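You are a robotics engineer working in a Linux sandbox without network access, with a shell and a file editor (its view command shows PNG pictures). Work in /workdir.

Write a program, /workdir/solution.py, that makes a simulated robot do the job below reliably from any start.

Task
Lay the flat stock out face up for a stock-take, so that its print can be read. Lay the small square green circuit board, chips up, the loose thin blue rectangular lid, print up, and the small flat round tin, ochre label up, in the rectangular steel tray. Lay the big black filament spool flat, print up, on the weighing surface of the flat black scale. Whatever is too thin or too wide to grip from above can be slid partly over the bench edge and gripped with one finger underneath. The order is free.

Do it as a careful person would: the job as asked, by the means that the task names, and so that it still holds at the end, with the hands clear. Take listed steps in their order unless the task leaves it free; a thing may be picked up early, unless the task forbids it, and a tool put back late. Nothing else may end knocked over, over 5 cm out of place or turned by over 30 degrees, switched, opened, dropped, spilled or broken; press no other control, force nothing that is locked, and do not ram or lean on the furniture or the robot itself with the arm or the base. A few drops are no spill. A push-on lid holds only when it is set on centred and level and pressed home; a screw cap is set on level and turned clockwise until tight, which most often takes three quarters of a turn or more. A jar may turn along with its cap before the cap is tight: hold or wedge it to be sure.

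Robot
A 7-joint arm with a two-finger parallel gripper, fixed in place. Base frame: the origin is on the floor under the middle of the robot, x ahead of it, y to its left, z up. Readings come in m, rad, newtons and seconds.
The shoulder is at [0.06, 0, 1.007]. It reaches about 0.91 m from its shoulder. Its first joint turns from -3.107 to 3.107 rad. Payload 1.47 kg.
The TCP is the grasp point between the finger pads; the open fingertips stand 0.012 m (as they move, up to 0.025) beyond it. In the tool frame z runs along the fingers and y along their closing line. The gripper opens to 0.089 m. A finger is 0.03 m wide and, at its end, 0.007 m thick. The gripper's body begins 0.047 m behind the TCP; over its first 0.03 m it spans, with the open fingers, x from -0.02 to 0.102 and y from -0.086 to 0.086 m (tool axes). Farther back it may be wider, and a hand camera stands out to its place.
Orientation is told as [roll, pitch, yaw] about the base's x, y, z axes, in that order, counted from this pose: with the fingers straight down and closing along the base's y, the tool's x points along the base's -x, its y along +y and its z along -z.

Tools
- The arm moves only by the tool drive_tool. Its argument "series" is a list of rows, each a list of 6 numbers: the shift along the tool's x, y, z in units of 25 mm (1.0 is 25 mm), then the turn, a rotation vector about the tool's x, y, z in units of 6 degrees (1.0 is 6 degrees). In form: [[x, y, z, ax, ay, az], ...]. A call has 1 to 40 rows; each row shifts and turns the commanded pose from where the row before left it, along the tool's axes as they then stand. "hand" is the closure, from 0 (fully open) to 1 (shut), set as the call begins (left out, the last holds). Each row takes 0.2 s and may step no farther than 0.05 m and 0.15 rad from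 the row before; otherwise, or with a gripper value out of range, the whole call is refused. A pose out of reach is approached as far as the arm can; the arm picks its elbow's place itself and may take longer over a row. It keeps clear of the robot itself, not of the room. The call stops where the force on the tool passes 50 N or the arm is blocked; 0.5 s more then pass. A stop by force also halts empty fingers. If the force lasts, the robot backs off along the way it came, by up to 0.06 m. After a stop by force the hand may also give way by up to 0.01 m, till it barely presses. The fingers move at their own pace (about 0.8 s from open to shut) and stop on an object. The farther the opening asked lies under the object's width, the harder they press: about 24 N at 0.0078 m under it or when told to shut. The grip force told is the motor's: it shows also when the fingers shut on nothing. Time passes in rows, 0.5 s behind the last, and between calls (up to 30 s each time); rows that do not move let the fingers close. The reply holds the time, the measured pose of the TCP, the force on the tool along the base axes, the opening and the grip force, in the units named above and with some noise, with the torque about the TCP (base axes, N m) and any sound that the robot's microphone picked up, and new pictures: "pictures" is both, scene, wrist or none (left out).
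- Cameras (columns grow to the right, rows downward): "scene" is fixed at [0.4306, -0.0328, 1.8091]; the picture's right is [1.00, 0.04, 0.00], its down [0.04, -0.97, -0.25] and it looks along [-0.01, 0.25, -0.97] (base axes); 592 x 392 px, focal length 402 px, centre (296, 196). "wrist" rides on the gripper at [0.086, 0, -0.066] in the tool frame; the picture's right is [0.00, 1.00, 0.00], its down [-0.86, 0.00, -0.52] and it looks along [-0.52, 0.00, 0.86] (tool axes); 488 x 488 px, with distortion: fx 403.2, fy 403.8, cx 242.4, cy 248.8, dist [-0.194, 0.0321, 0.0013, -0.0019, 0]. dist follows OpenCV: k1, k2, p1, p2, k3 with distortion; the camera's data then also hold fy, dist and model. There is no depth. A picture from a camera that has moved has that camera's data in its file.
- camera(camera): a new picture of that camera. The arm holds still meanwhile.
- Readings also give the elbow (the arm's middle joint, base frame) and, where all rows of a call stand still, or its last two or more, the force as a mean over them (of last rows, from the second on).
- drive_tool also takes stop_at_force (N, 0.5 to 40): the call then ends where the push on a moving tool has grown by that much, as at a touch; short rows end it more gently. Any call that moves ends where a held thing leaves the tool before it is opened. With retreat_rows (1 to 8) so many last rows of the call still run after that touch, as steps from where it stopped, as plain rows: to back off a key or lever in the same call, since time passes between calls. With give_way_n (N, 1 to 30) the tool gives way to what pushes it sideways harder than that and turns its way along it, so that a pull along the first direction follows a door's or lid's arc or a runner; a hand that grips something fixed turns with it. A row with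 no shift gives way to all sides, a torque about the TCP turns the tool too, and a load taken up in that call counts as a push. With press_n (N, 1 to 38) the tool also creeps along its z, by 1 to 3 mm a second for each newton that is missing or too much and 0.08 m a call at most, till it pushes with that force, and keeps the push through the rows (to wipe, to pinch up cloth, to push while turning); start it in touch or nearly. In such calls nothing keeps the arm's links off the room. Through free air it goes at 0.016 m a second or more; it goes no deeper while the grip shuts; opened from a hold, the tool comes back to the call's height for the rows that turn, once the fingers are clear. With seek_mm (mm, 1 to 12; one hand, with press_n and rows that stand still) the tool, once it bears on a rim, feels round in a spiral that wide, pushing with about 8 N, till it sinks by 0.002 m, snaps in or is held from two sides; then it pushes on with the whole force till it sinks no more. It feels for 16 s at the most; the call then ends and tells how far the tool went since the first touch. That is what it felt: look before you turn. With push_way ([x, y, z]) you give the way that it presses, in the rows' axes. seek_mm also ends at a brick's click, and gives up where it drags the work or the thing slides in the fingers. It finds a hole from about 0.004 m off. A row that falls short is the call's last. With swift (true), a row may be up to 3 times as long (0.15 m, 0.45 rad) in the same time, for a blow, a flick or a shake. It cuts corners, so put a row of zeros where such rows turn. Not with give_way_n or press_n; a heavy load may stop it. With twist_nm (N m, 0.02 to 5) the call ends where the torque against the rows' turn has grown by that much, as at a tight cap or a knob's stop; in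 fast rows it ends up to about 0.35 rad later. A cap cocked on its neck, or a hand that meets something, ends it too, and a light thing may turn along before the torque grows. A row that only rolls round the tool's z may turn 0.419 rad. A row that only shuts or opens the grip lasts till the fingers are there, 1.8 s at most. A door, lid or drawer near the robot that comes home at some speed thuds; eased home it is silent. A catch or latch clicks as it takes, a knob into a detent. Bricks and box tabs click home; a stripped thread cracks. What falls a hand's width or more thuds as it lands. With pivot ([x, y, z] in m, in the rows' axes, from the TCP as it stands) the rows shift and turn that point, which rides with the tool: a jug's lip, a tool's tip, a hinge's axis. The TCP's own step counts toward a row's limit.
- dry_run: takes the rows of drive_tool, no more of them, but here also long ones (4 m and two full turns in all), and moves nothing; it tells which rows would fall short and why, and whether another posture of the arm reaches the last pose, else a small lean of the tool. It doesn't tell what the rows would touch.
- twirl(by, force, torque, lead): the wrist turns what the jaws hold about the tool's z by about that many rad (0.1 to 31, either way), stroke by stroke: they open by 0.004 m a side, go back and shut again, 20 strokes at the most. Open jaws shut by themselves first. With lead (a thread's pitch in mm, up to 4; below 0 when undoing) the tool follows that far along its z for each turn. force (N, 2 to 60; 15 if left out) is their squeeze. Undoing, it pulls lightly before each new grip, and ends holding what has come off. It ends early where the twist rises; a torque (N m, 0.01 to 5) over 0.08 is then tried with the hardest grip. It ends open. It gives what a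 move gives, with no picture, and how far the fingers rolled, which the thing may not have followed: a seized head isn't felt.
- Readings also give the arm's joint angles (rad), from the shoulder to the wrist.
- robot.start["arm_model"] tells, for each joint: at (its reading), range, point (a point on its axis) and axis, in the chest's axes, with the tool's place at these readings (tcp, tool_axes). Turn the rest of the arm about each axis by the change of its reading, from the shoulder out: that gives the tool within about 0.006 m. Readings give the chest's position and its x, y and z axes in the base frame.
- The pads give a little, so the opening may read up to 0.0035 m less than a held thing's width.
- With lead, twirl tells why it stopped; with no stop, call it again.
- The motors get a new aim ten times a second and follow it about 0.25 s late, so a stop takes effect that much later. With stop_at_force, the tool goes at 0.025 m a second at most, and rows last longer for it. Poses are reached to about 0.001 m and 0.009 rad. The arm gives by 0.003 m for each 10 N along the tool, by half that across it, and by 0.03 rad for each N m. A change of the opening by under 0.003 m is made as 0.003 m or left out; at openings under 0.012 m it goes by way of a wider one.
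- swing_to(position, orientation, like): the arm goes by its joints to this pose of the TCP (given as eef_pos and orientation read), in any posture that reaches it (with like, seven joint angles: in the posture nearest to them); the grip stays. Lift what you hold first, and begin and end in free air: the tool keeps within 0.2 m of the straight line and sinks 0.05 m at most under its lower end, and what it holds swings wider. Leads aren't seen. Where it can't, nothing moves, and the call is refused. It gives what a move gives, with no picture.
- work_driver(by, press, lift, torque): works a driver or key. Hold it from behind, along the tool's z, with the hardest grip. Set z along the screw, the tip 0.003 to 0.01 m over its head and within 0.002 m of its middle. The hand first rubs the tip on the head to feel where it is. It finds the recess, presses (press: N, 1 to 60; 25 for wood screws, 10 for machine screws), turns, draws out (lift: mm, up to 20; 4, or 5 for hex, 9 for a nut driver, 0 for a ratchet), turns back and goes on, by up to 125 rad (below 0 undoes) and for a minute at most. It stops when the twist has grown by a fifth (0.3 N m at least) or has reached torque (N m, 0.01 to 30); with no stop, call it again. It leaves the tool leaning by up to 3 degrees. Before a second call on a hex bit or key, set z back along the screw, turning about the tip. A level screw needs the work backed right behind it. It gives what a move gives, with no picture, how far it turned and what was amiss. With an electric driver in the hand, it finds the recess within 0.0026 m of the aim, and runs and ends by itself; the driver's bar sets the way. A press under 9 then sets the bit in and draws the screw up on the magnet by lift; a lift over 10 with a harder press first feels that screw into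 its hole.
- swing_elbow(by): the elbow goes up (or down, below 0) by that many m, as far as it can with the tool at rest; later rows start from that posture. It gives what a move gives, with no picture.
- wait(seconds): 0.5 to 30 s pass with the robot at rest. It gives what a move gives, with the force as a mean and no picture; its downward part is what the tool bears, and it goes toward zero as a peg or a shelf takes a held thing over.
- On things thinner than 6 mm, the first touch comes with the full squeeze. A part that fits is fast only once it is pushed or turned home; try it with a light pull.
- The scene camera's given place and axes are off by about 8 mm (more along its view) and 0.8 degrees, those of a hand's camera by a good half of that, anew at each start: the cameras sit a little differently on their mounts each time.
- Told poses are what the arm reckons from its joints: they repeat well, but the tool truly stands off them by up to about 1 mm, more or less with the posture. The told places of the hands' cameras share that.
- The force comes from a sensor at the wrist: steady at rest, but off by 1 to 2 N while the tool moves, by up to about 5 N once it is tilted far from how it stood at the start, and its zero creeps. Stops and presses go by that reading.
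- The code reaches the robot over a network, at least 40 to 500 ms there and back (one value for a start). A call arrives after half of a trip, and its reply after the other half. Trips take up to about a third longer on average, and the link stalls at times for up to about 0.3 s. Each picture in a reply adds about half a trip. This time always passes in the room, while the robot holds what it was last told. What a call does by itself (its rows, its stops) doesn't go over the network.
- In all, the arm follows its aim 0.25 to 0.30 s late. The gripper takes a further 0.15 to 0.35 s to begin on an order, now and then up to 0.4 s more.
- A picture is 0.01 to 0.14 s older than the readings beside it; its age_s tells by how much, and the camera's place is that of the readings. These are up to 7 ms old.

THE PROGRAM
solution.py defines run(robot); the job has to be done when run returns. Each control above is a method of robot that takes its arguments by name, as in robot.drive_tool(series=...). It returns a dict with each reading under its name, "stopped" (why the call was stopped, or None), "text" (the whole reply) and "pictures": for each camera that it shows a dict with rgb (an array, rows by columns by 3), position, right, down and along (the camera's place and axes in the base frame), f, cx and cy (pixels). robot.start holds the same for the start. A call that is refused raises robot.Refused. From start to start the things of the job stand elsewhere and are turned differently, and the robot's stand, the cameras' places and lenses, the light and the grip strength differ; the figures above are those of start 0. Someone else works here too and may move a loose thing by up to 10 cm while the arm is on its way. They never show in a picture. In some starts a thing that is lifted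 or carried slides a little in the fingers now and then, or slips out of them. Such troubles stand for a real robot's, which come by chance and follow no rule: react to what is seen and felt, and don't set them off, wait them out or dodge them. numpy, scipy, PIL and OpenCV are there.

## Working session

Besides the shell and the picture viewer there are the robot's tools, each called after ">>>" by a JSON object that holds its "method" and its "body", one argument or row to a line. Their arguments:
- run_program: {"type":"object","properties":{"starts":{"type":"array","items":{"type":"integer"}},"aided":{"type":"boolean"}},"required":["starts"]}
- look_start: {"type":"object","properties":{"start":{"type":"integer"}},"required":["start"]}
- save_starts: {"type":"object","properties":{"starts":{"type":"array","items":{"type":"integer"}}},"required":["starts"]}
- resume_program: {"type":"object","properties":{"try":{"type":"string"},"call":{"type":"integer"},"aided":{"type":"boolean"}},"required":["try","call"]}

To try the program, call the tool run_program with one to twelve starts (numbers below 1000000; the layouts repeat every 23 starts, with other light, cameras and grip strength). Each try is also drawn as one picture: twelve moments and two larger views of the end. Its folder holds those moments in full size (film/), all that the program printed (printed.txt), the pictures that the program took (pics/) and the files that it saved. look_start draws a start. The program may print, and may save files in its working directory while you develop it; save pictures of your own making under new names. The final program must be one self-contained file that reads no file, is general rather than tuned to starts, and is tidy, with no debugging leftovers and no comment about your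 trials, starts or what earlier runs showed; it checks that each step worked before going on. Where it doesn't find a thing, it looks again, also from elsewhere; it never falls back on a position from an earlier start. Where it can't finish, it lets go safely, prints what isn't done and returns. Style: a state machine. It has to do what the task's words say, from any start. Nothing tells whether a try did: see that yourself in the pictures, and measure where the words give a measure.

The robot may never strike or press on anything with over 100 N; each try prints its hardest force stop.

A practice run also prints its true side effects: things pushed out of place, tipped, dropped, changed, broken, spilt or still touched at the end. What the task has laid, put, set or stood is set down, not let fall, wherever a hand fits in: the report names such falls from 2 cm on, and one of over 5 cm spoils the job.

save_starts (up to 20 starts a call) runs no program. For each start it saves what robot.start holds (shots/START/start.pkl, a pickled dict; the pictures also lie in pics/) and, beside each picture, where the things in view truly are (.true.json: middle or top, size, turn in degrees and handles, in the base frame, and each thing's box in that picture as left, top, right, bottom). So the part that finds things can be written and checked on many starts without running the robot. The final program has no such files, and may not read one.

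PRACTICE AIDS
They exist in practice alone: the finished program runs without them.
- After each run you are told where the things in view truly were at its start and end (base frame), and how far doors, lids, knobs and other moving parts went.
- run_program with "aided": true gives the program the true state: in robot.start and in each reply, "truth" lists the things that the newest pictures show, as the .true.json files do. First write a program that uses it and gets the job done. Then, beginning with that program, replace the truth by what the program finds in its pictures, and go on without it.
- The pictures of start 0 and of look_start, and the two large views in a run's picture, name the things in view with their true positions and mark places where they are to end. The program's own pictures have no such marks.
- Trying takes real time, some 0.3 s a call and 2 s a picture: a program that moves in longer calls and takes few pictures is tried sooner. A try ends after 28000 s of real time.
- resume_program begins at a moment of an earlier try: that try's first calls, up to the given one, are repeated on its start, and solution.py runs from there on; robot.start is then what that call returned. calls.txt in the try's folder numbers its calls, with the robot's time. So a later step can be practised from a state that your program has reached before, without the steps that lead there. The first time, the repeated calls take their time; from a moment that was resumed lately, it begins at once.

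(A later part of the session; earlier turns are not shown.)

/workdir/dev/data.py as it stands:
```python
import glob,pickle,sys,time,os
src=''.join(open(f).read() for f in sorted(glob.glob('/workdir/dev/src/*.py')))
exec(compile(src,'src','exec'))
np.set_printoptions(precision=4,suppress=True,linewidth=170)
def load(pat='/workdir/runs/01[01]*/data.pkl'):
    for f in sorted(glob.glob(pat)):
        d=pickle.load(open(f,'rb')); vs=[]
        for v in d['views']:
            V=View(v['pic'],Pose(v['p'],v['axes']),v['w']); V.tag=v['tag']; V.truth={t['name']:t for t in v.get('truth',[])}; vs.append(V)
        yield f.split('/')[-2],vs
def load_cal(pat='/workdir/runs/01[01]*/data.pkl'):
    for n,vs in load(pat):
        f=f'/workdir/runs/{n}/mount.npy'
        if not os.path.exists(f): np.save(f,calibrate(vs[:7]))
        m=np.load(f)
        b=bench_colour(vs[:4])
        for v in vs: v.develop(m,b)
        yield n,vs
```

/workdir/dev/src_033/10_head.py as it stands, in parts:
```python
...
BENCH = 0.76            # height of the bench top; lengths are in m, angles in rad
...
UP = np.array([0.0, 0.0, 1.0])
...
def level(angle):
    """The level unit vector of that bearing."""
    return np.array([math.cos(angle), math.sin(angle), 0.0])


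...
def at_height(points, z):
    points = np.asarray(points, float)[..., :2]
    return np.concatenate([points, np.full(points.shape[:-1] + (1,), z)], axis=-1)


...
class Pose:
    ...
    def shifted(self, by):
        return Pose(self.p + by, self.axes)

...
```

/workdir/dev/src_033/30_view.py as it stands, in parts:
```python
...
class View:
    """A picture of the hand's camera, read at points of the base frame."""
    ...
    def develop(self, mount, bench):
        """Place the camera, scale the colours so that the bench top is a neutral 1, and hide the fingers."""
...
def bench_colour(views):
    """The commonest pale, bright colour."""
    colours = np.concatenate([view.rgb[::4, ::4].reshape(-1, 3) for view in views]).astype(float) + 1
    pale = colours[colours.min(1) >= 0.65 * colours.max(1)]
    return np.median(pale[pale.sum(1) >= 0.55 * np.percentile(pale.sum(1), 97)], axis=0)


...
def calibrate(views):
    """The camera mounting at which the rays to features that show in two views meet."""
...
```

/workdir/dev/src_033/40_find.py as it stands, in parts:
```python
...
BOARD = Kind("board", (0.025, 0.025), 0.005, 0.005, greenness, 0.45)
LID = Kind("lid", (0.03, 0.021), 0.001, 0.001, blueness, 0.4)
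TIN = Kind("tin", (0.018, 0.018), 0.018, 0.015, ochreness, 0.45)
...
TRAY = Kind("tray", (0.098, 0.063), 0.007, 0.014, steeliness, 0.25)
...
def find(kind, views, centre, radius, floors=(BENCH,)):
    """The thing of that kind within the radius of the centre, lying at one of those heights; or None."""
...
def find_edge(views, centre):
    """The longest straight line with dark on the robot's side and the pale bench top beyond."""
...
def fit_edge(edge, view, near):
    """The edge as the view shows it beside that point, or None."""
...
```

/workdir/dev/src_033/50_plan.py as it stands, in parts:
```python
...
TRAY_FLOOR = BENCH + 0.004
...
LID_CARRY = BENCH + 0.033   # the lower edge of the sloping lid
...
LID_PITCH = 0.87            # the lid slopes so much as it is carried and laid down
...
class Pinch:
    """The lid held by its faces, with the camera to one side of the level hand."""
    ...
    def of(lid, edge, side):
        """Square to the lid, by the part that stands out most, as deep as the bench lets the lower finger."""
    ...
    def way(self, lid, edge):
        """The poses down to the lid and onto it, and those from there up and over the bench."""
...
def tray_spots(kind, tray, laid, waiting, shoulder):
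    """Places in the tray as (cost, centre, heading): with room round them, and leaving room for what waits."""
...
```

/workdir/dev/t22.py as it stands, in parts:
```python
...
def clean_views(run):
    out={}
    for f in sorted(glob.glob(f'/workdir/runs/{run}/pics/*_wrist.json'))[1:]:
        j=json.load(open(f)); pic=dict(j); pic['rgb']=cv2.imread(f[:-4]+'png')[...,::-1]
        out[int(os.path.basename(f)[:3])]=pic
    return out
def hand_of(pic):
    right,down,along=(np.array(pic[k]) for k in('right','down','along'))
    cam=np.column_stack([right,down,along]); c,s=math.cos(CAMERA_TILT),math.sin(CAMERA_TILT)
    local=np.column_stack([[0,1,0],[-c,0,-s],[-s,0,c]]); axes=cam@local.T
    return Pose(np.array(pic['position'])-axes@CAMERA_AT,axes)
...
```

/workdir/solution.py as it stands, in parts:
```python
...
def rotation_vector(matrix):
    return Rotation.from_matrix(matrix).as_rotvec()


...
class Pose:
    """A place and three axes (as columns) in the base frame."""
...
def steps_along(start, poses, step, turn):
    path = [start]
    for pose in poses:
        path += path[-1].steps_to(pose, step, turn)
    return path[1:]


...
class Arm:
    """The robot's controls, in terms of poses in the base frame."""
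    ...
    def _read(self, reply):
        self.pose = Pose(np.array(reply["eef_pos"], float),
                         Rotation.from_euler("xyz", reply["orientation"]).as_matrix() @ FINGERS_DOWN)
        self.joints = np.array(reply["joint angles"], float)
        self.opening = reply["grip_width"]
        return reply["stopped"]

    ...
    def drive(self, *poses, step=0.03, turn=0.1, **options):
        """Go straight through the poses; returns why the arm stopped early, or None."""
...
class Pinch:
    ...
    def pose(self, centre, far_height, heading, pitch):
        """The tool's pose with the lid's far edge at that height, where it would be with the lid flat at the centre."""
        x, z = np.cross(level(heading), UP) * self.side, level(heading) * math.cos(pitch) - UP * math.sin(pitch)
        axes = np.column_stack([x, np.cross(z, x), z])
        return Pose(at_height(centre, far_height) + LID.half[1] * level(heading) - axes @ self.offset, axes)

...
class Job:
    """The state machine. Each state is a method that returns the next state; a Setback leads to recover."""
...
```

```bash
cd /workdir && cat dev/src/10_head.py dev/src/20_arm.py
```

```text
"""Lay the flat stock out face up: board, lid and tin in the tray, the spool on the scale.

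Things are found with the hand's camera, whose mounting is first calibrated from the pictures.
The spool is gripped across its wall, one finger in the hub. The lid is slid over the bench edge
and pinched by its faces. The board and the tin are gripped from above. A state machine (Job)
looks again before each grip, checks each step and repeats what has not worked.
"""
import itertools
import math
from dataclasses import dataclass, replace

import cv2
import numpy as np
from scipy.optimize import least_squares
from scipy.spatial.transform import Rotation

BENCH = 0.76            # height of the bench top; lengths are in m, angles in rad
JAW_SPAN = 0.0887
UP = np.array([0.0, 0.0, 1.0])
FINGERS_DOWN = np.diag([-1.0, 1.0, -1.0])


class Setback(Exception):
    """A step did not work; the state machine lets go safely and looks again."""


class Lost(Setback):
    """A thing is not where it was; the whole bench has to be searched."""


class NoWay(Setback):
    """The arm cannot follow any plan for a thing."""


# ---------------------------------------------------------------- geometry

def unit(vector):
    return np.asarray(vector, float) / np.linalg.norm(vector)


def wrap(angle, period=2 * math.pi):
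    return (angle + period / 2) % period - period / 2


def level(angle):
    """The level unit vector of that bearing."""
    return np.array([math.cos(angle), math.sin(angle), 0.0])


def bearing(vector):
    return math.atan2(vector[1], vector[0])


def at_height(points, z):
    points = np.asarray(points, float)[..., :2]
    return np.concatenate([points, np.full(points.shape[:-1] + (1,), z)], axis=-1)


def rotation(vector):
    return cv2.Rodrigues(np.asarray(vector, float))[0]


def rotation_vector(matrix):
    return Rotation.from_matrix(matrix).as_rotvec()


def hand_axes(heading, tilt=0.0):
    """Tool axes with the camera toward the heading and the fingers tilted that way from plumb."""
    x = level(heading) * math.cos(tilt) + UP * math.sin(tilt)
    z = level(heading) * math.sin(tilt) - UP * math.cos(tilt)
    return np.column_stack([x, np.cross(z, x), z])


@dataclass(frozen=True)
class Pose:
    """A place and three axes (as columns) in the base frame."""
    p: np.ndarray
    axes: np.ndarray

    def shifted(self, by):
        return Pose(self.p + by, self.axes)

    def raised_to(self, z):
        return Pose(at_height(self.p, z), self.axes)

    def to_world(self, points):
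        return self.p + np.asarray(points) @ self.axes.T

    def to_local(self, points):
        return (np.asarray(points) - self.p) @ self.axes

    def carried(self, before, after):
        """Where this pose gets to if it moves along with a frame that goes from before to after."""
        return Pose(after.to_world(before.to_local(self.p)), after.axes @ before.axes.T @ self.axes)

    def toward(self, goal, part):
        """The pose that part of the straight way to the goal."""
        spin = rotation_vector(self.axes.T @ goal.axes)
        return Pose(self.p + part * (goal.p - self.p), self.axes @ rotation(part * spin))

    def steps_to(self, goal, step, turn):
        """Evenly spaced poses on the straight way to the goal, the goal included."""
        spin = rotation_vector(self.axes.T @ goal.axes)
        count = math.ceil(max(np.linalg.norm(goal.p - self.p) / step, np.linalg.norm(spin) / turn, 1))
        return [self.toward(goal, i / count) for i in range(1, count + 1)]


def steps_along(start, poses, step, turn):
    path = [start]
    for pose in poses:
        path += path[-1].steps_to(pose, step, turn)
    return path[1:]


# ---------------------------------------------------------------- the arm

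def tip_length(opening):
    """How far the fingertips stand beyond the TCP; the linkage draws them back as it opens."""
    return float(np.interp(opening, [0, 0.027, 0.049, 0.062, 0.075, JAW_SPAN],
                           [0.025, 0.025, 0.023, 0.0205, 0.017, 0.0125]))


def finger_corners(opening, side):
    """Corners of one finger's thin end, shank and knuckle, in the tool frame."""
    tip = tip_length(opening)
    return np.array([[x, side * (opening / 2 + y), tip - back] for x in (-0.016, 0.016)
                     for back, thick in ((0, 0.007), (0.012, 0.013), (0.04, 0.02), (0.065, 0.05))
                     for y in (0, thick)])


class Kinematics:
    """Postures of the arm, and how clear they keep of the robot's own stand."""
    PLATE = np.array([[-0.12, -0.13, 0.66], [0.18, 0.22, 0.74]])
    MAST = np.array([-0.08, 0.18])
    CLEAR = 0.015
    HAND_BALLS = np.array([[0, y, z, 0.036] for y in (-0.022, 0.022) for z in (-0.07, -0.115)]
                          + [[0, 0, z, 0.042] for z in (-0.16, -0.21, -0.25)]
                          + [[0.09, 0, -0.078, 0.026], [-0.04, 0, -0.097, 0.024]])

    def __init__(self, start):
        model, chest = start["arm_model"], np.array(start["chest position"])
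        self.at = np.array(model["at"])
        self.low, self.high = np.array(model["range"]).T
        self.points = np.array(model["point"]) + chest
        self.axes = np.array([unit(axis) for axis in model["axis"]])
        self.tool = Pose(np.array(model["tcp"]) + chest,
                         Rotation.from_matrix(np.array(model["tool_axes"]).T).as_matrix())
        self.shoulder = self.points[0]

    def forward(self, joints):
        """The tool's pose, and a point on each joint's axis with that axis."""
        turn, shift, points, axes = np.eye(3), np.zeros(3), [], []
        for point, axis, angle in zip(self.points, self.axes, joints - self.at):
            points.append(turn @ point + shift)
            axes.append(turn @ axis)
            turn = turn @ rotation(axis * angle)
            shift = points[-1] - turn @ point
        return Pose(turn @ self.tool.p + shift, turn @ self.tool.axes), np.array(points), np.array(axes)

    def solve(self, goal, joints):
        """The posture near the given one that reaches the goal well within the joints' ranges."""
        low, high = self.low + 0.15, self.high - 0.15
        low[3], low[5] = 0.55, -1.2     # short of the stretched elbow and of the wrist bent right back
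        joints = np.clip(joints, low, high)
        for _ in range(25):
            pose, points, axes = self.forward(joints)
            error = np.r_[goal.p - pose.p, 0.3 * rotation_vector(goal.axes @ pose.axes.T)]
            if np.linalg.norm(error) < 5e-4:
                return joints
            jacobian = np.vstack([np.cross(axes, pose.p - points).T, 0.3 * axes.T])
            for _ in range(2):
                change = jacobian.T @ np.linalg.solve(jacobian @ jacobian.T + 2e-4 * np.eye(6), error)
                jacobian = jacobian * ~((joints <= low) & (change < 0) | (joints >= high) & (change > 0))
            joints = np.clip(joints + change * min(1, 0.5 / (np.abs(change).max() + 1e-9)), low, high)
        return None

    def may_reach(self, goal):
        """A quick and generous test by the distance of the wrist."""
        return np.linalg.norm(goal.p - 0.25 * goal.axes[:, 2] - self.shoulder) < 0.73

    def postures(self, goal):
        """Elbow-up postures that reach the goal, with the wrist bent either way."""
        wrist = goal.p - 0.25 * goal.axes[:, 2] - self.shoulder
        elbow = float(np.interp(np.linalg.norm(wrist), [0.2, 0.4, 0.55, 0.7], [2.8, 2.2, 1.6, 1.0]))
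        lean = math.atan2(np.linalg.norm(wrist[:2]), wrist[2]) - elbow / 2 + 0.1
        forearm = rotation(UP * bearing(wrist)) @ rotation([0, lean + elbow, 0])
        z, x = forearm.T @ goal.axes[:, 2], -goal.axes[:, 0]
        found = []
        for side in (1, -1):
            twist, bend = bearing(side * z), side * math.acos(np.clip(z[2], -1, 1))
            roll = bearing((forearm @ rotation(UP * twist) @ rotation([0, bend, 0])).T @ x)
            joints = self.solve(goal, np.array([bearing(wrist), lean, 0, elbow, twist, bend, roll]))
            if joints is not None and abs(joints[2]) < 1.0:
                found.append(joints)
        return found

    def follow(self, poses, joints):
        """The postures on the straight ways through the poses; None if one is out of reach or too near the stand."""
        path = []
        for pose in steps_along(self.forward(joints)[0], poses, 0.05, 0.25):
            joints = self.solve(pose, joints)
            if joints is None or self.stand_clearance(joints) < self.CLEAR:
                return None
            path.append(joints)
        return path

    def strain(self, joints):
        """Grows from 0 as joints come near the ends of their ranges and the elbow straightens."""
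        room = np.minimum(joints - self.low, self.high - joints)
        return float(np.sum(np.maximum(0, 1 - room / 1.2) ** 2) + 0.03 * joints[4] ** 2)

    def balls(self, joints):
        """Balls (x, y, z, radius) that cover the hand, the wrist and the forearm."""
        pose, points, axes = self.forward(joints)
        hand = np.c_[pose.to_world(self.HAND_BALLS[:, :3]), self.HAND_BALLS[:, 3]]
        wrist = [[*(points[5] + axes[5] * side), 0.046] for side in (-0.055, 0, 0.055)]
        forearm = [[*(points[5] + (points[3] - points[5]) * part), 0.075] for part in (0.3, 0.6, 1)]
        return np.vstack([hand, wrist, forearm])

    def stand_clearance(self, joints):
        balls = self.balls(joints)
        centres, (low, high) = balls[:, :3], self.PLATE
        plate = np.linalg.norm(centres - np.clip(centres, low, high), axis=1)
        mast = np.linalg.norm(centres[:, :2] - self.MAST, axis=1) - 0.03
        column = np.linalg.norm(centres - np.clip(centres, self.shoulder - UP, self.shoulder), axis=1) - 0.08
        return float((np.minimum.reduce([plate, mast, column]) - balls[:, 3]).min())


class Arm:
    """The robot's controls, in terms of poses in the base frame."""
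    FREE_AIR = BENCH + 0.22

    def __init__(self, robot):
        self.robot = robot
        self.model = Kinematics(robot.start)
        self._read(robot.start)

    def _read(self, reply):
        self.pose = Pose(np.array(reply["eef_pos"], float),
                         Rotation.from_euler("xyz", reply["orientation"]).as_matrix() @ FINGERS_DOWN)
        self.joints = np.array(reply["joint angles"], float)
        self.opening = reply["grip_width"]
        return reply["stopped"]

    def _rows(self, poses, step, turn):
        path = [self.pose] + steps_along(self.pose, poses, step, turn)
        return [np.r_[a.to_local(b.p) / 0.025, rotation_vector(a.axes.T @ b.axes) / math.radians(6)].tolist()
                for a, b in zip(path, path[1:])]

    def drive(self, *poses, step=0.03, turn=0.1, **options):
        """Go straight through the poses; returns why the arm stopped early, or None."""
        rows = self._rows(poses, step, turn)
        for first in range(0, len(rows), 40):
            stopped = self._read(self.robot.drive_tool(series=rows[first:first + 40], **options))
            if stopped:
                return stopped
        return None

    def go(self, *poses, **options):
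        """Like drive, for ways that have to be free."""
        stopped = self.drive(*poses, **options)
        if stopped:
            raise (Lost if "left the tool" in stopped else Setback)(stopped)
        if np.linalg.norm(self.pose.p - poses[-1].p) > 0.008:
            raise Setback("the arm fell short")

    def feel_to(self, pose, force, step=0.003):
        """Go toward the pose till the hand touches something; returns by how much that stops it short, or 0."""
        gap = math.inf
        for _ in range(3):      # a stop well short of the pose counts once it has come twice
            stopped, before = self.drive(pose, step=step, stop_at_force=force), gap
            if stopped and "left the tool" in stopped:
                raise Lost(stopped)
            gap = float(np.linalg.norm(self.pose.p - pose.p))
            if not stopped or gap < 0.008 or before - gap < 0.002:
                break
        return gap if stopped or gap > 0.005 else 0.0

    def postures(self, pose):
        """The postures for the pose that can be come at from free air, the easiest first."""
        found = [joints for joints in self.model.postures(pose) if self.way_up(pose, joints)]
        return sorted(found, key=lambda joints: self.model.strain(joints) + 0.1 * np.abs(joints - self.joints).sum())

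    def can_drive(self, *poses):
        answer = self.robot.dry_run(series=self._rows(poses, 1.0, 2.0))
        return not answer.get("would fall short", "").startswith("row")

    def hold_still(self, rows=3, **options):
        return self._read(self.robot.drive_tool(series=[[0.0] * 6] * rows, **options))

    def set_opening(self, opening):
        return self.hold_still(5, hand=float(np.clip(1 - opening / JAW_SPAN, 0, 1)))

    def way_up(self, pose, joints):
        """The pose in free air over this one, with its posture; farther out or in where the arm needs that."""
        outward = unit(at_height(pose.p - self.model.shoulder, 0))
        for out in (0, 0.05, -0.04, 0.1, 0.15) if pose.p[2] < self.FREE_AIR - 0.01 else (0,):
            above = pose.raised_to(max(pose.p[2], self.FREE_AIR)).shifted(out * outward)
            path = self.model.follow([above], joints)
            if path:
                return above, path[-1]
        return None

    def rise(self):
        if self.pose.p[2] < self.FREE_AIR - 0.01:
            way = self.way_up(self.pose, self.joints)
            self.drive(way[0] if way else self.pose.raised_to(self.FREE_AIR), step=0.04)

    def travel(self, pose, joints):
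        """Go to the pose in that posture, by way of free air over the bench; False if the arm finds no way."""
        self.rise()
        above, like = self.way_up(pose, joints)
        orientation = Rotation.from_matrix(above.axes @ FINGERS_DOWN).as_euler("xyz")
        try:
            stopped = self._read(self.robot.swing_to(position=above.p.tolist(), orientation=orientation.tolist(),
                                                     like=like.tolist()))
        except self.robot.Refused:
            return False
        if stopped:
            raise Setback(stopped)
        if above.p[2] > pose.p[2]:
            self.go(pose)
        return True
```

```bash
cd /workdir && python - <<'E'
import cv2,numpy as np,glob,json,os
fs=['05_169s','06_201s','07_296s','08_373s']
ims=[]
for f in fs:
    im=cv2.imread(f'runs/034_start140/film/{f}.png'); print(im.shape)
    h,w=im.shape[:2]
    c=im[int(h*0.25):int(h*0.75),int(w*0.12):int(w*0.62)]
    c=cv2.resize(c,None,fx=640/c.shape[1],fy=640/c.shape[1],interpolation=cv2.INTER_CUBIC)
    cv2.putText(c,f,(5,20),0,0.7,(0,0,255),2); ims.append(c)
cv2.imwrite('dev/m2.png',np.vstack([np.hstack(ims[:2]),np.hstack(ims[2:])]))
for f in sorted(glob.glob('runs/034_start140/pics/*_wrist.json')):
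    j=json.load(open(f)); n=int(os.path.basename(f)[:3])
    if 55<n<215: print(n,np.round(j['position'],3),np.round(j['along'],2), j.get('time',j.get('clock')))
print(j.keys())
E
```

```text
(400, 640, 3)
(400, 640, 3)
(400, 640, 3)
(400, 640, 3)
56 [ 0.395 -0.14   1.104] [ 0. -0. -1.] None
59 [0.393 0.06  1.241] [ 0. -0. -1.] None
65 [0.478 0.059 0.911] [-0.33  0.01 -0.94] None
70 [0.479 0.06  0.869] [-0.34 -0.   -0.94] None
72 [0.464 0.107 0.87 ] [-0.34 -0.   -0.94] None
75 [0.449 0.155 0.87 ] [-0.34 -0.   -0.94] None
77 [0.434 0.204 0.87 ] [-0.34 -0.01 -0.94] None
79 [0.42  0.254 0.87 ] [-0.34 -0.01 -0.94] None
82 [0.404 0.302 0.87 ] [-0.34 -0.02 -0.94] None
84 [0.398 0.319 0.87 ] [-0.34 -0.02 -0.94] None
90 [0.32  0.31  1.002] [ 0.01  0.   -1.  ] None
98 [0.182 0.396 0.821] [ 0.86 -0.51 -0.  ] None
108 [ 7.41e-01 -1.00e-03  1.21e+00] [ 0.01  0.   -1.  ] None
110 [ 0.624 -0.384  1.21 ] [ 0. -0. -1.] None
112 [ 0.307 -0.634  1.21 ] [ 0. -0. -1.] None
115 [0.623 0.382 1.21 ] [ 0.  0. -1.] None
117 [0.306 0.633 1.211] [ 0.01  0.   -1.  ] None
120 [ 0.393 -0.141  1.104] [ 0. -0. -1.] None
122 [0.319 0.309 1.242] [ 0. -0. -1.] None
124 [ 0.326 -0.182  1.25 ] [ 0.17 -0.12 -0.98] None
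127 [ 0.178 -0.3    1.25 ] [ 0.07 -0.18 -0.98] None
129 [-0.034 -0.41   1.26 ] [ 0. -0. -1.] None
131 [0.482 0.    1.261] [-0. -0. -1.] None
133 [0.408 0.237 1.26 ] [ 0.  0. -1.] None
135 [0.213 0.391 1.26 ] [ 0.  0. -1.] None
138 [ 0.435 -0.219  1.105] [ 0.  0. -1.] None
140 [4.050e-01 1.000e-03 1.242e+00] [ 0.01  0.   -1.  ] None
146 [0.485 0.032 0.91 ] [-0.31 -0.12 -0.94] None
150 [0.485 0.03  0.87 ] [-0.31 -0.12 -0.94] None
152 [0.475 0.07  0.87 ] [-0.32 -0.09 -0.94] None
154 [0.463 0.108 0.87 ] [-0.34 -0.04 -0.94] None
157 [0.45  0.148 0.87 ] [-0.33 -0.01 -0.94] None
159 [0.435 0.187 0.869] [-0.34  0.03 -0.94] None
161 [0.419 0.226 0.87 ] [-0.33  0.06 -0.94] None
163 [0.403 0.266 0.87 ] [-0.33  0.09 -0.94] None
165 [0.4   0.272 0.87 ] [-0.32  0.1  -0.94] None
167 [0.393 0.281 0.87 ] [-0.32  0.11 -0.94] None
173 [0.319 0.301 1.001] [ 0.  0. -1.] None
180 [0.215 0.413 0.822] [ 0.62 -0.78 -0.  ] None
189 [ 0.597 -0.165  1.31 ] [ 0. -0. -1.] None
192 [ 0.41  -0.439  1.31 ] [ 0. -0. -1.] None
194 [ 0.102 -0.56   1.31 ] [ 0.  0. -1.] None
196 [0.596 0.163 1.31 ] [ 0.  0. -1.] None
198 [0.411 0.437 1.31 ] [ 0.  0. -1.] None
200 [0.1   0.557 1.31 ] [ 0.01 -0.   -1.  ] None
203 [ 0.436 -0.218  1.104] [ 0.01  0.   -1.  ] None
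206 [ 0.756 -0.111  1.035] [ 0.  0. -1.] None
212 [ 0.787 -0.13   0.93 ] [ 0. -0. -1.] None
dict_keys(['position', 'right', 'down', 'along', 'f', 'cx', 'cy', 'fy', 'dist', 'model', 'age_s'])
```

View /workdir/dev/m2.png

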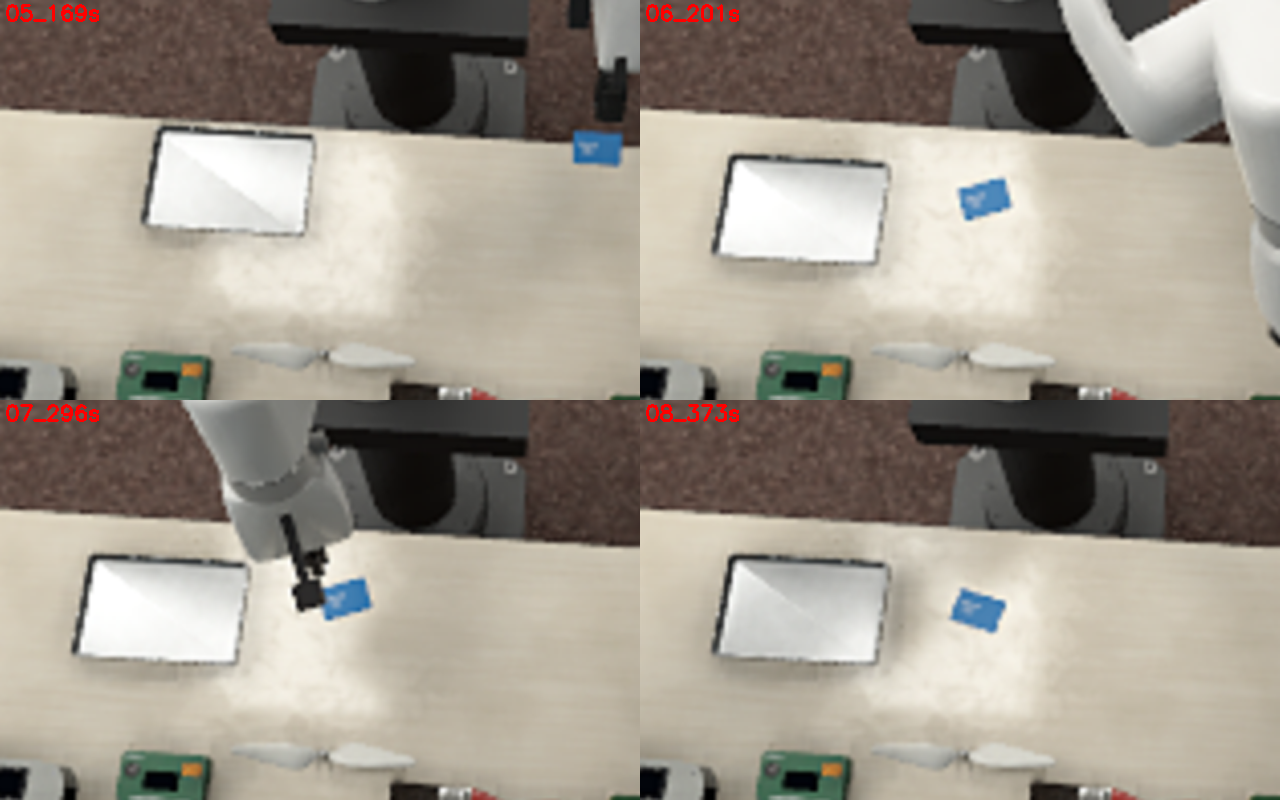

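```bash
cd /workdir && cat dev/build.sh; ls dev/src dev | tr '\n' ' '; echo; cat dev/src/*debug* 2>/dev/null | head -80; md5sum solution.py dev/solution_033.py; for r in runs/03[2-4]_*; do grep -H "left the tool" $r/printed.txt | cut -c1-70; done
```

```text
#!/bin/bash
cd /workdir/dev
if [ "$1" = debug ]; then cat src/*.py debug.py > ../solution.py; else cat src/*.py > ../solution.py; fi
python -m py_compile ../solution.py && wc -l ../solution.py
dev: build.sh collect.py data.py debug.py e1.py e2.py e3.py e4.py e5.py e6.py e7.py e8.py ed.py ends.py lg.sh lib0.py m1.png m2.png mont.py mp.py o1.py o1.txt o2.py o2.txt solution_025_debug.py solution_033.py src src_025 src_031 src_033 sv.py t1.py t10.py t11.py t12.py t13.py t14.py t2.py t20.py t21.py t22.py t23.py t24.py t3.py t4.py t5.py t6.py t7.py t8.py t9.py  dev/src: 10_head.py 20_arm.py 30_view.py 40_find.py 50_plan.py 60_job.py 
b38120723931d4ea0dce03d271b15b59  solution.py
b38120723931d4ea0dce03d271b15b59  dev/solution_033.py
runs/032_start103/printed.txt:spool, grip: stopped in row 5: the held 
runs/032_start103/printed.txt:board, carry: stopped in row 15: the hel
runs/032_start105/printed.txt:lid, carry: stopped in row 21: the held 
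runs/032_start105/printed.txt:lid, carry: stopped in row 15: the held 
runs/032_start106/printed.txt:tin, grip: stopped in row 4: the held th
runs/032_start109/printed.txt:board, carry: stopped in row 26: the hel
runs/032_start110/printed.txt:lid, carry: stopped in row 8: the held t
runs/032_start110/printed.txt:lid, carry: stopped in row 22: the held 
runs/032_start110/printed.txt:lid, carry: stopped in row 19: the held 
runs/032_start110/printed.txt:tin, grip: stopped in row 4: the held th
runs/032_start111/printed.txt:lid, carry: stopped in row 18: the held 
runs/033_start116/printed.txt:tin, grip: stopped in row 4: the held th
runs/033_start122/printed.txt:tin, carry: stopped in row 1: the held t
runs/034_start125/printed.txt:lid, carry: stopped in row 15: the held 
runs/034_start129/printed.txt:lid, carry: stopped in row 10: the held 
runs/034_start140/printed.txt:lid, carry: stopped in row 38: the held 
runs/034_start140/printed.txt:lid, carry: stopped in row 38: the held 
```

```bash
cd /workdir && cat dev/debug.py; cat dev/lg.sh; sed -n 1,40p dev/sv.py
```

```text
# ======== practice-only logging
import pickle, time, traceback
_NAMES={'power board':BOARD,'steel charging tray':TRAY,'screw box lid':LID,'flux tin':TIN,'black filament spool':SPOOL,'kitchen scale':SCALE}
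class _Spy:
    def __init__(s,robot): s.r=robot; s.start=robot.start; s.Refused=robot.Refused; s.truth={}; s.n=0; s.state=''; s.log=open('log.txt','w'); s.views=[]
    def __getattr__(s,name):
        f=getattr(s.r,name)
        def call(**kw):
            try: r=f(**kw)
            except s.Refused as e: s.log.write(f'   REFUSED {name} {e} {kw.get("position")} {kw.get("like")}\n'); raise
            s.n+=1
            for t in r.get('truth') or []:
                if t['name'] in _NAMES: s.truth[_NAMES[t['name']]]=t
            k={a:(np.round(b,3).tolist() if a!='camera' else b) for a,b in kw.items() if a not in('series','like','position','orientation')}
            if name=='dry_run': s.log.write(f"{s.n} dry_run {r.get('would fall short')}\n")
            elif name=='camera': s.log.write(f"{s.n} camera view {len(s.views)}\n")
            else:
                t=s.truth.get(s.job.kind)
                s.log.write(f"{s.n} {name[:5]} {len(kw.get('series',[]))} {k} t{r['clock']:.0f} p{r['eef_pos']} w{r['grip_width']} F{r['ft_force']} {(r['stopped'] or '')[:60]} {t and (t['centre'],t['yaw'],t['tilt']) or ''}\n")
            s.log.flush()
            return r
        return call
def run(robot):
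    spy=_Spy(robot); job=Job(spy); spy.job=job
    def say(*a): spy.log.write(' '.join(map(str,a))+'\n')
    view0=job.eye.view
    def view():
        v=view0(); spy.views.append(dict(tag=spy.state,kind=job.kind.name,pic=dict(rgb=v.rgb,position=v.told.p,right=v.told.axes[:,0],down=v.told.axes[:,1],along=v.told.axes[:,2],f=v.focal[0],fy=v.focal[1],cx=v.centre[0],cy=v.centre[1],dist=v.lens),p=v.hand.p,axes=v.hand.axes,w=v.opening,truth=list(spy.truth.values()),things={k.name:(t.centre,t.yaw) for k,t in job.things.items()},edge=job.edge and (job.edge.point,job.edge.inward))); return v
    job.eye.view=view
    def err(th):
        t=spy.truth.get(th.kind)
        return np.round(1000*(th.centre[:2]-t['centre'][:2]),1).tolist() if t else np.round(th.centre,4).tolist()
    g=globals()
    def wrapf(name):
        f=g[name]
        def w(*a,**k):
            r=f(*a,**k)
            if name=='find':
                if r: say('   find',a[0].name,err(r),'z%.3f'%r.centre[2],'sc %.2f'%max([s for _,s in likely_places(a[0],a[1],r.centre,0.006)]+[0]),'seen %.2f m %.2f'%max((fit_outline(r,v)[1:] for v in a[1]),key=lambda f:f[0]*f[1]))
                elif not(spy.state=='check_tray' and a[0] is not TRAY): say('   find',a[0].name,None)
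            elif name=='fit_edge': say('   edge',r and '%.4f %.2f lid %.4f'%(r.point@level(round(bearing(r.inward)/(math.pi/4))*math.pi/4),math.degrees(bearing(r.inward)),r.depth(a[2])))
            else:
                t,s_,m=fit_outline(*a); *_,o_,c_=outline_offsets(*a,0.004); m=m if name=='confirm' else np.mean(c_[~np.isnan(o_)]>0.12); say('  ',name,t.kind.name,bool(r),err(t),'shift %.1f seen %.2f m %.2f'%(1000*np.linalg.norm(t.centre-a[0].centre),s_,m))
            return r
        g[name]=w
    for n in ('find','confirm','has_moved','fit_edge'):
        g[n]=g.setdefault('_o_'+n,g[n]); wrapf(n)
    if 'FAULT' in g:
        rng=np.random.default_rng(int(abs(robot.start['eef_pos'][0])*1e4)+FAULT); left={LID:1,BOARD:1,TIN:1,SPOOL:1}
        def faulty(name):
            f=getattr(job,name)
            def w():
                k=job.kind
                if not left[k] or k.name not in FAULTY: left[k]=0; return f()
                left[k]=0; arm=job.arm; c=job.plan.carry; arm.go(*c[:-1],step=0.015,turn=0.07); a=arm.pose; b=c[-1]; parts=np.linspace(0,1,200)
                if k is SPOOL: part=rng.uniform(0,0.8)
                else:
                    d=np.array([job.things[TRAY].distance(a.toward(b,s).to_world(job.load).mean(0)) for s in parts]); part=parts[np.argmin(np.abs(d-rng.uniform(-.03,.02)-0.015*(k is LID)))]
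                arm.go(a.toward(b,part),step=0.015,turn=0.07); say('   FAULT drop'); arm.set_opening(arm.opening+0.008); arm.set_opening(0); raise Lost('FAULT')
            w.__name__=name; setattr(job,name,w)
        faulty('carry'); faulty('carry_spool')
    if 'NEARER' in g:
        once={BOARD:1,TIN:1}; tfa=job.take_from_above
        def take_from_above():
            if once[job.kind]: once[job.kind]=0; return job.slide_nearer
            return tfa()
        job.take_from_above=take_from_above
    def wraps(name):
        f=getattr(job,name)
        def w():
            spy.state=name; say('==',name,job.kind.name)
            try: return f()
            except Setback as e: say('   SETBACK',e); raise
        w.__name__=name; setattr(job,name,w)
    for n in 'survey check_scale check_tray take_spool take_from_above grip take_lid brush slide_lid slide_nearer pinch_lid carry carry_spool lay recover finish'.split(): wraps(n)
    try: job.run()
    except Exception: traceback.print_exc(); say(traceback.format_exc())
    pickle.dump(dict(views=spy.views,mount=job.eye.mount,bench=job.eye.bench),open('data.pkl','wb'))
#!/bin/bash
# lg.sh run from to : log lines between two call numbers
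awk -v a=$2 -v b=$3 '{ if ($1 ~ /^[0-9]+$/) n=$1; if (n>=a && n<=b) print }' /workdir/runs/$1/log.txt | sed -e "s/'push_way': \[[^]]*\]//; s/stopped in row/STOP/; s/: the force on the tool.*by as m[a-z ]*/ touch /; s/'stop_at_force'/saf/; s/, /,/g" | cut -c1-170
from data import *
K={k.name:k for k in (LID,TRAY,SPOOL,BOARD,TIN,SCALE)}
def views(run):
    d=pickle.load(open(f'/workdir/runs/{run}/data.pkl','rb')); out=[]
    for v in d['views']:
        V=View(v['pic'],Pose(v['p'],v['axes']),v['w']); V.develop(d['mount'],d['bench']); V.tag=v['tag']; V.kind=v['kind']
        V.things={K[n]:Thing(K[n],*t) for n,t in v['things'].items()}; V.truth={t['name']:t for t in v['truth']}; V.edge=v['edge'] and Edge(*v['edge']); out.append(V)
    return out
def draw(V,th=None,size=488,gamma=0.6):
    im=np.clip(255*(V.rgb/255.)**gamma,0,255).astype(np.uint8)
    if th:
        t=fit_outline(th,V)[0]; g=max(V.grain(t.centre),0.0008); p,n,o,c=outline_offsets(t,V,2.5*g)
        for q,oo,cc in zip(V.pixels(p),o,c):
            if not np.isnan(oo): cv2.circle(im,tuple(map(int,q)),2,(0,255,0) if cc>0.12 and abs(oo)<g else (255,0,0) if cc>0.12 else (0,0,255),-1)
    return cv2.resize(im,(size,size))
def save(ims,cols=4):
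    while len(ims)%cols and len(ims)>cols: ims.append(0*ims[0])
    cv2.imwrite('/workdir/dev/m1.png',np.vstack([np.hstack(ims[i:i+cols]) for i in range(0,len(ims),cols)])[...,::-1])
```

```bash
cd /workdir && cat dev/src/*.py > solution.py && cat >> solution.py <<'E'

# ======== practice-only logging
import pickle
def run(robot):
    job=Job(robot); carry0=job.carry; saved=[]
    def carry():
        arm=job.arm; start=arm.pose; j0=arm.joints.copy()
        path=steps_along(start,job.plan.carry,0.015,0.07)
        print('CARRY',job.kind.name,len(path),'rows; from',np.round(start.p,3),'to',np.round(path[-1].p,3),'joints',np.round(j0,2))
        saved.append(dict(kind=job.kind.name,start=(start.p,start.axes),j0=j0,carry=[(p.p,p.axes) for p in job.plan.carry],load=job.load))
        pickle.dump(saved,open('carry.pkl','wb'))
        try: return carry0()
        finally:
            d=[np.linalg.norm(p.p-arm.pose.p) for p in path]; i=int(np.argmin(d))
            print('  END',np.round(arm.pose.p,4),'nearest row',i+1,'off %.4f'%d[i],'turn off %.3f'%np.linalg.norm(rotation_vector(path[i].axes.T@arm.pose.axes)),'joints',np.round(arm.joints,2),'w',arm.opening)
    carry.__name__='carry'; job.carry=carry
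    job.run()
E
```

```text
(no output)
```

>>> {"method": "run_program", "body": {
  "starts": [140]
}}

```text
start 140: the program ran to its end; ended at 297 s after 143 calls; force stops 0; side effects: none; picture: runs/035_start140/film.png
truly, at the start (base frame, m): power board middle [0.753, -0.11, 0.765], turned 59.0 degrees; steel charging tray middle [0.39, -0.14, 0.767], turned -90.0 degrees; screw box lid middle [0.39, 0.06, 0.761], turned -90.0 degrees; flux tin middle [0.728, 0.02, 0.767], turned -53.0 degrees; black filament spool middle [0.415, 0.249, 0.79], turned 154.0 degrees; kitchen scale pan top [0.468, 0.535, 0.778], turned -90.0 degrees; white propeller middle [0.595, 0.0, 0.769], turned -90.0 degrees; paint brush middle [0.645, 0.19, 0.768], turned -90.0 degrees; battery checker middle [0.635, -0.18, 0.774], turned -90.0 degrees; checker load key middle [0.627, -0.215, 0.783], slid to -0.0 (shut 0.0, open 0.002)
truly, at the end (base frame, m): power board middle [0.406, -0.179, 0.769], turned 60.0 degrees; steel charging tray middle [0.39, -0.14, 0.767], turned -90.0 degrees; screw box lid middle [0.421, -0.091, 0.765], turned -90.0 degrees; flux tin middle [0.368, -0.098, 0.771], turned -135.0 degrees; black filament spool middle [0.474, 0.537, 0.808], turned 154.0 degrees; kitchen scale pan top [0.468, 0.535, 0.778], turned -90.0 degrees; flux remover button middle [0.615, 0.605, 0.893], slid to -0.0 (shut 0.0, open 0.003); kitchen scale tare button middle [0.364, 0.48, 0.779], slid to -0.0 (shut 0.0, open 0.002); kitchen scale middle [0.45, 0.535, 0.769], turned -90.0 degrees; flux remover can middle [0.615, 0.605, 0.822], turned -90.0 degrees; sponge middle [0.65, 0.38, 0.776]
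truly, parts that move: checker load key slides from 0 (shut) to 2 (open) mm: -0 at the start, -0 to -0 on the way, -0 at the end; radio throttle stick turns from -25 (shut) to 25 (open) degrees: -25 at the start, -25 to -25 on the way, -25 at the end; kitchen scale tare button slides from 0 (shut) to 2 (open) mm: -0 at the start, -0 to -0 on the way, -0 at the end; flux remover button slides from 0 (shut) to 3 (open) mm: -0 at the start, -0 to -0 on the way, -0 at the end; radio arm key slides from 0 (shut) to 2 (open) mm: -0 at the start, -0 to -0 on the way, -0 at the end; radio power key slides from 0 (shut) to 2 (open) mm: -0 at the start, -0 to -0 on the way, -0 at the end; charger start key slides from 0 (shut) to 2 (open) mm: -0 at the start, -0 to -0 on the way, -0 at the end; charger stop key slides from 0 (shut) to 2 (open) mm: -0 at the start, -0 to -0 on the way, -0 at the end
CARRY lid 41 rows; from [0.283 0.31  0.762] to [ 0.404 -0.091  0.836] joints [ 1.43  0.78  0.19  2.39 -1.57  1.71  1.59]
  END [ 0.4052 -0.0907  0.8355] nearest row 41 off 0.0009 turn off 0.007 joints [ 0.76 -0.46 -1.36  2.7  -2.72  0.02  0.44] w 0.0012
CARRY board 25 rows; from [ 0.752 -0.108  0.829] to [ 0.405 -0.178  0.829] joints [-0.16  0.68  0.02  1.67 -0.66  0.34  0.97]
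  END [ 0.4047 -0.1783  0.8292] nearest row 25 off 0.0009 turn off 0.006 joints [-0.02 -0.05 -0.67  2.6  -2.19 -0.07  2.03] w 0.0499
CARRY tin 27 rows; from [0.727 0.018 0.83 ] to [ 0.364 -0.096  0.83 ] joints [-0.13  0.73  0.02  1.48  0.69  0.88 -1.73]
  END [ 0.3642 -0.0961  0.8301] nearest row 27 off 0.0005 turn off 0.003 joints [-0.32 -0.28  0.29  2.83  2.29 -0.06 -2.07] w 0.0415
done: the spool face up in its place, the scale
done: the lid face up in its place, the tray
done: the board face up in its place, the tray
done: the tin face up in its place, the tray
```

```bash
cd /workdir/dev && sed -n 1,30p data.py; grep -n "^def \|^class \|    def " src/30_view.py src/40_find.py | cut -c1-150; ls ../runs/035_start140
```

```text
import glob,pickle,sys,time,os
src=''.join(open(f).read() for f in sorted(glob.glob('/workdir/dev/src/*.py')))
exec(compile(src,'src','exec'))
np.set_printoptions(precision=4,suppress=True,linewidth=170)
def load(pat='/workdir/runs/01[01]*/data.pkl'):
    for f in sorted(glob.glob(pat)):
        d=pickle.load(open(f,'rb')); vs=[]
        for v in d['views']:
            V=View(v['pic'],Pose(v['p'],v['axes']),v['w']); V.tag=v['tag']; V.truth={t['name']:t for t in v.get('truth',[])}; vs.append(V)
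        yield f.split('/')[-2],vs
def load_cal(pat='/workdir/runs/01[01]*/data.pkl'):
    for n,vs in load(pat):
        f=f'/workdir/runs/{n}/mount.npy'
        if not os.path.exists(f): np.save(f,calibrate(vs[:7]))
        m=np.load(f)
        b=bench_colour(vs[:4])
        for v in vs: v.develop(m,b)
        yield n,vs
src/30_view.py:7:def camera_pose(target, distance, heading, tilt=CAMERA_TILT):
src/30_view.py:14:def mounted(camera, mount):
src/30_view.py:19:class View:
src/30_view.py:22:    def __init__(self, picture, hand, opening):
src/30_view.py:32:    def develop(self, mount, bench):
src/30_view.py:46:    def hide(self, corners):
src/30_view.py:52:    def pixels(self, points, limit=None):
src/30_view.py:63:    def rays(self, pixels):
src/30_view.py:70:    def sample(self, points):
src/30_view.py:75:    def grain(self, points):
src/30_view.py:80:def bench_colour(views):
src/30_view.py:87:def ray_gaps(mount, camera_a, rays_a, camera_b, rays_b):
src/30_view.py:97:def calibrate(views):
src/30_view.py:115:    def misfits(mount):
src/30_view.py:125:class Eye:
src/30_view.py:128:    def __init__(self, arm):
src/30_view.py:132:    def view(self):
src/30_view.py:138:    def look(self, target, distance, turn=0.0, tilt=CAMERA_TILT):
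src/30_view.py:148:    def sweep(self, radius, distance, first):
src/40_find.py:7:def ramp(values, low, high):
src/40_find.py:11:def greenness(colours):
src/40_find.py:16:def blueness(colours):
src/40_find.py:20:def ochreness(colours):
src/40_find.py:25:def blackness(colours):
src/40_find.py:29:def steeliness(colours):
src/40_find.py:35:def gloom(colours):
src/40_find.py:42:class Kind:
src/40_find.py:53:    def period(self):
src/40_find.py:58:    def coloured(self):
src/40_find.py:71:class Thing:
src/40_find.py:77:    def frame(self):
src/40_find.py:80:    def distance(self, points):
src/40_find.py:85:    def outline(self, count=OUTLINE):
src/40_find.py:99:    def corners(self):
src/40_find.py:105:def grid(centre, radius, cell):
src/40_find.py:110:def merge(views, points, read):
src/40_find.py:121:def likely_places(kind, views, centre, radius):
src/40_find.py:127:    def read(colours):
src/40_find.py:141:    def mean(channel, zone, weights=1.0):
src/40_find.py:170:def edge_offsets(view, points, normals, window, tint):
src/40_find.py:186:def outline_offsets(thing, view, window):
src/40_find.py:194:def fit_outline(thing, view):
src/40_find.py:216:def find(kind, views, centre, radius, floors=(BENCH,)):
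src/40_find.py:227:def confirm(thing, view):
src/40_find.py:234:def has_moved(thing, view):
src/40_find.py:241:def find_scale(views, centre, radius):
src/40_find.py:254:class Edge:
src/40_find.py:260:    def along(self):
src/40_find.py:263:    def depth(self, points):
src/40_find.py:267:def find_edge(views, centre):
src/40_find.py:284:def fit_edge(edge, view, near):
src/40_find.py:300:class Clutter:
src/40_find.py:304:    def __init__(self, view, thing, edge, known):
src/40_find.py:307:        def read(colours):
src/40_find.py:325:    def at(self, points):
src/40_find.py:329:    def between(self, thing, goal):
calls.txt
carry.pkl
film
film.png
pics
printed.txt
solution.py
```

```bash
cd /workdir/dev && cat > t25.py <<'E'
from t22 import *
st=pickle.load(open(sorted(glob.glob('/workdir/shots/*/start.pkl'))[0],'rb'))
P=clean_views('034_start140'); keys=sorted(P)
first=[View(P[k],hand_of(P[k]),0.0887) for k in keys[:8]]; bench=bench_colour(first[:5])
for v in first: v.develop(np.zeros(6),bench)
mount=calibrate(first)
def V(k,w=0):
    v=View(P[k],hand_of(P[k]),w); v.develop(mount,bench); return v
for v in first: v.develop(mount,bench)
class A: pass
out={}
for name,kl,kt in (('a',90,56),('b',173,138)):
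    v=V(kl); lid=find(LID,[v],at_height(v.told.p,BENCH),0.1); vt=V(kt); tray=find(TRAY,[vt],at_height(vt.told.p,BENCH),0.14)
    edge=find_edge(first,np.array([0.06,0,BENCH])); edge=fit_edge(edge,v,lid.centre)
    spots=tray_spots(LID,tray,[],[BOARD,TIN],np.array([0.06,0,1.007]))
    print(name,lid.centre,math.degrees(lid.yaw),tray.centre,math.degrees(tray.yaw),[(round(c,2),np.round(p[:2],3),round(h,2)) for c,p,h in spots[:6]])
    pinch=Pinch.of(lid,edge,1); 
    for side in (1,-1):
        pinch=Pinch.of(lid,edge,side); ap,lift=pinch.way(lid,edge)
        c,centre,heading=spots[0]; place=pinch.pose(centre+0.003*level(heading),TRAY_FLOOR,heading,LID_PITCH)
        carry=lift+[place.shifted((LID_CARRY-TRAY_FLOOR)*UP)]
        print(side,ap[1].p,hand_of(P[98 if name=='a' else 180]).p,len(steps_along(ap[-1],carry,0.015,0.07)),carry[-1].p)
        out[name,side]=[(p.p.tolist(),p.axes.tolist()) for p in carry]
pickle.dump(out,open('carries.pkl','wb'))
E
python t25.py
```

```text
a [0.3179 0.3098 0.761 ] 90.23380989320582 [ 0.392  -0.1402  0.774 ] 90.0088615488871 [(np.float64(-0.57), array([ 0.417, -0.19 ]), np.float64(6.28)), (np.float64(-0.57), array([ 0.417, -0.091]), np.float64(6.28)), (np.float64(-0.45), array([ 0.412, -0.19 ]), np.float64(6.02)), (np.float64(-0.41), array([ 0.402, -0.19 ]), np.float64(5.24)), (np.float64(-0.29), array([ 0.402, -0.195]), np.float64(4.97)), (np.float64(-0.28), array([ 0.412, -0.091]), np.float64(6.55))]
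1 [0.2475 0.3097 0.8215] [0.2487 0.3105 0.8214] 48 [ 0.4046 -0.1895  0.8361]
-1 [0.2475 0.3097 0.8215] [0.2487 0.3105 0.8214] 48 [ 0.4046 -0.1895  0.8361]
b [0.3167 0.3027 0.761 ] 69.6706736967639 [ 0.434  -0.2177  0.774 ] 90.37564500860965 [(np.float64(-0.52), array([ 0.459, -0.267]), np.float64(6.29)), (np.float64(-0.52), array([ 0.459, -0.168]), np.float64(6.29)), (np.float64(-0.43), array([ 0.454, -0.267]), np.float64(6.03)), (np.float64(-0.38), array([ 0.444, -0.273]), np.float64(4.98)), (np.float64(-0.37), array([ 0.424, -0.273]), np.float64(4.98)), (np.float64(-0.22), array([ 0.449, -0.278]), np.float64(4.72))]
1 [0.2456 0.3098 0.8215] [0.2476 0.3097 0.8216] 53 [ 0.4479 -0.2851  0.8351]
-1 [0.2456 0.3098 0.8215] [0.2476 0.3097 0.8216] 53 [ 0.4479 -0.2851  0.8351]
```

```bash
cd /workdir && cat dev/src/*.py > solution.py && python - <<'E'
import pickle
c=pickle.load(open('/workdir/dev/carries.pkl','rb'))
a=pickle.load(open('/workdir/runs/035_start140/carry.pkl','rb'))[0]
print(a['start'][1].round(2))
open('/workdir/solution.py','a').write(f'''

# ======== practice-only test
CA={[(p.tolist(),x.tolist()) for p,x in a['carry']]!r}
CB={ {s:c['b',s] for s in (1,-1)}!r}
def run(robot):
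    arm=Arm.__new__(Arm); arm.robot=robot; arm._read(robot.start)
    P=lambda c:[Pose(np.array(p),np.array(x)) for p,x in c]
    carry=min([P(CA),P(CB[1]),P(CB[-1])],key=lambda c:np.abs(c[0].axes-arm.pose.axes).sum())
    print('start',arm.pose.p,arm.opening,'first',carry[0].p,np.abs(carry[0].axes-arm.pose.axes).sum())
    robot.camera(camera='wrist')
    s=arm.drive(*carry,step=0.015,turn=0.07); print(s,arm.pose.p,carry[-1].p,np.round(arm.joints,2),arm.opening)
    robot.camera(camera='wrist')
''')
E
```

```text
[[ 0.   -0.    1.  ]
 [ 1.    0.01 -0.  ]
 [-0.    1.    0.  ]]
```

>>> {"method": "resume_program", "body": {
  "try": "034_start140",
  "call": 82
}}

```text
start 140: the program ran to its end; ended at 186 s after 3 calls; force stops 0; side effects: none; picture: runs/036_start140/film.png
truly, at the start (base frame, m): power board middle [0.753, -0.11, 0.765], turned 59.0 degrees; steel charging tray middle [0.39, -0.14, 0.767], turned -90.0 degrees; screw box lid middle [0.39, 0.06, 0.761], turned -90.0 degrees; flux tin middle [0.728, 0.02, 0.767], turned -53.0 degrees; black filament spool middle [0.415, 0.249, 0.79], turned 154.0 degrees; kitchen scale pan top [0.468, 0.535, 0.778], turned -90.0 degrees; white propeller middle [0.595, 0.0, 0.769], turned -90.0 degrees; paint brush middle [0.645, 0.19, 0.768], turned -90.0 degrees; battery checker middle [0.635, -0.18, 0.774], turned -90.0 degrees; checker load key middle [0.627, -0.215, 0.783], slid to -0.0 (shut 0.0, open 0.002)
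truly, at the end (base frame, m): power board middle [0.753, -0.11, 0.765], turned 59.0 degrees; steel charging tray middle [0.419, -0.194, 0.767], turned -90.0 degrees; screw box lid middle [0.399, 0.002, 0.761], turned -76.0 degrees; flux tin middle [0.728, 0.02, 0.767], turned -53.0 degrees; black filament spool middle [0.474, 0.537, 0.808], turned 154.0 degrees; kitchen scale pan top [0.468, 0.535, 0.778], turned -90.0 degrees; white propeller middle [0.595, 0.0, 0.769], turned -90.0 degrees; battery checker middle [0.635, -0.18, 0.774], turned -90.0 degrees; checker load key middle [0.627, -0.215, 0.783], slid to -0.0 (shut 0.0, open 0.002); paint brush middle [0.645, 0.19, 0.768], turned -90.0 degrees; radio throttle stick middle [0.689, -0.32, 0.821], turned to -25.0 degrees (shut -25.0, open 25.0); thrust stand throttle dial middle [0.818, 0.06, 0.805], turned to 0.0 degrees (shut 0.0, open 180.0); radio power key middle [0.698, -0.365, 0.801], slid to -0.0 (shut 0.0, open 0.002); radio arm key middle [0.753, -0.305, 0.801], slid to -0.0 (shut 0.0, open 0.002); thrust stand arm key middle [0.812, 0.118, 0.797], slid to -0.0 (shut 0.0, open 0.002); radio transmitter middle [0.737, -0.365, 0.78], turned -90.0 degrees
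truly, parts that move: checker load key slides from 0 (shut) to 2 (open) mm: -0 at the start, -0 to -0 on the way, -0 at the end; radio throttle stick turns from -25 (shut) to 25 (open) degrees: -25 at the start, -25 to -25 on the way, -25 at the end; kitchen scale tare button slides from 0 (shut) to 2 (open) mm: -0 at the start, -0 to -0 on the way, -0 at the end; flux remover button slides from 0 (shut) to 3 (open) mm: -0 at the start, -0 to -0 on the way, -0 at the end; radio arm key slides from 0 (shut) to 2 (open) mm: -0 at the start, -0 to -0 on the way, -0 at the end; radio power key slides from 0 (shut) to 2 (open) mm: -0 at the start, -0 to -0 on the way, -0 at the end; charger start key slides from 0 (shut) to 2 (open) mm: -0 at the start, -0 to -0 on the way, -0 at the end; charger stop key slides from 0 (shut) to 2 (open) mm: -0 at the start, -0 to -0 on the way, -0 at the end
start [0.283  0.3099 0.7614] 0.0012 first [0.28254611 0.31029466 0.7735    ] 0.012618604483902935
stopped in row 38: the held thing left the tool; the commanded pose is now the measured one [ 0.3971 -0.0397  0.8348] [ 0.40440798 -0.09068625  0.83594148] [ 0.6  -0.39 -0.98  2.79 -2.77  0.08  0.73] 0.0
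```

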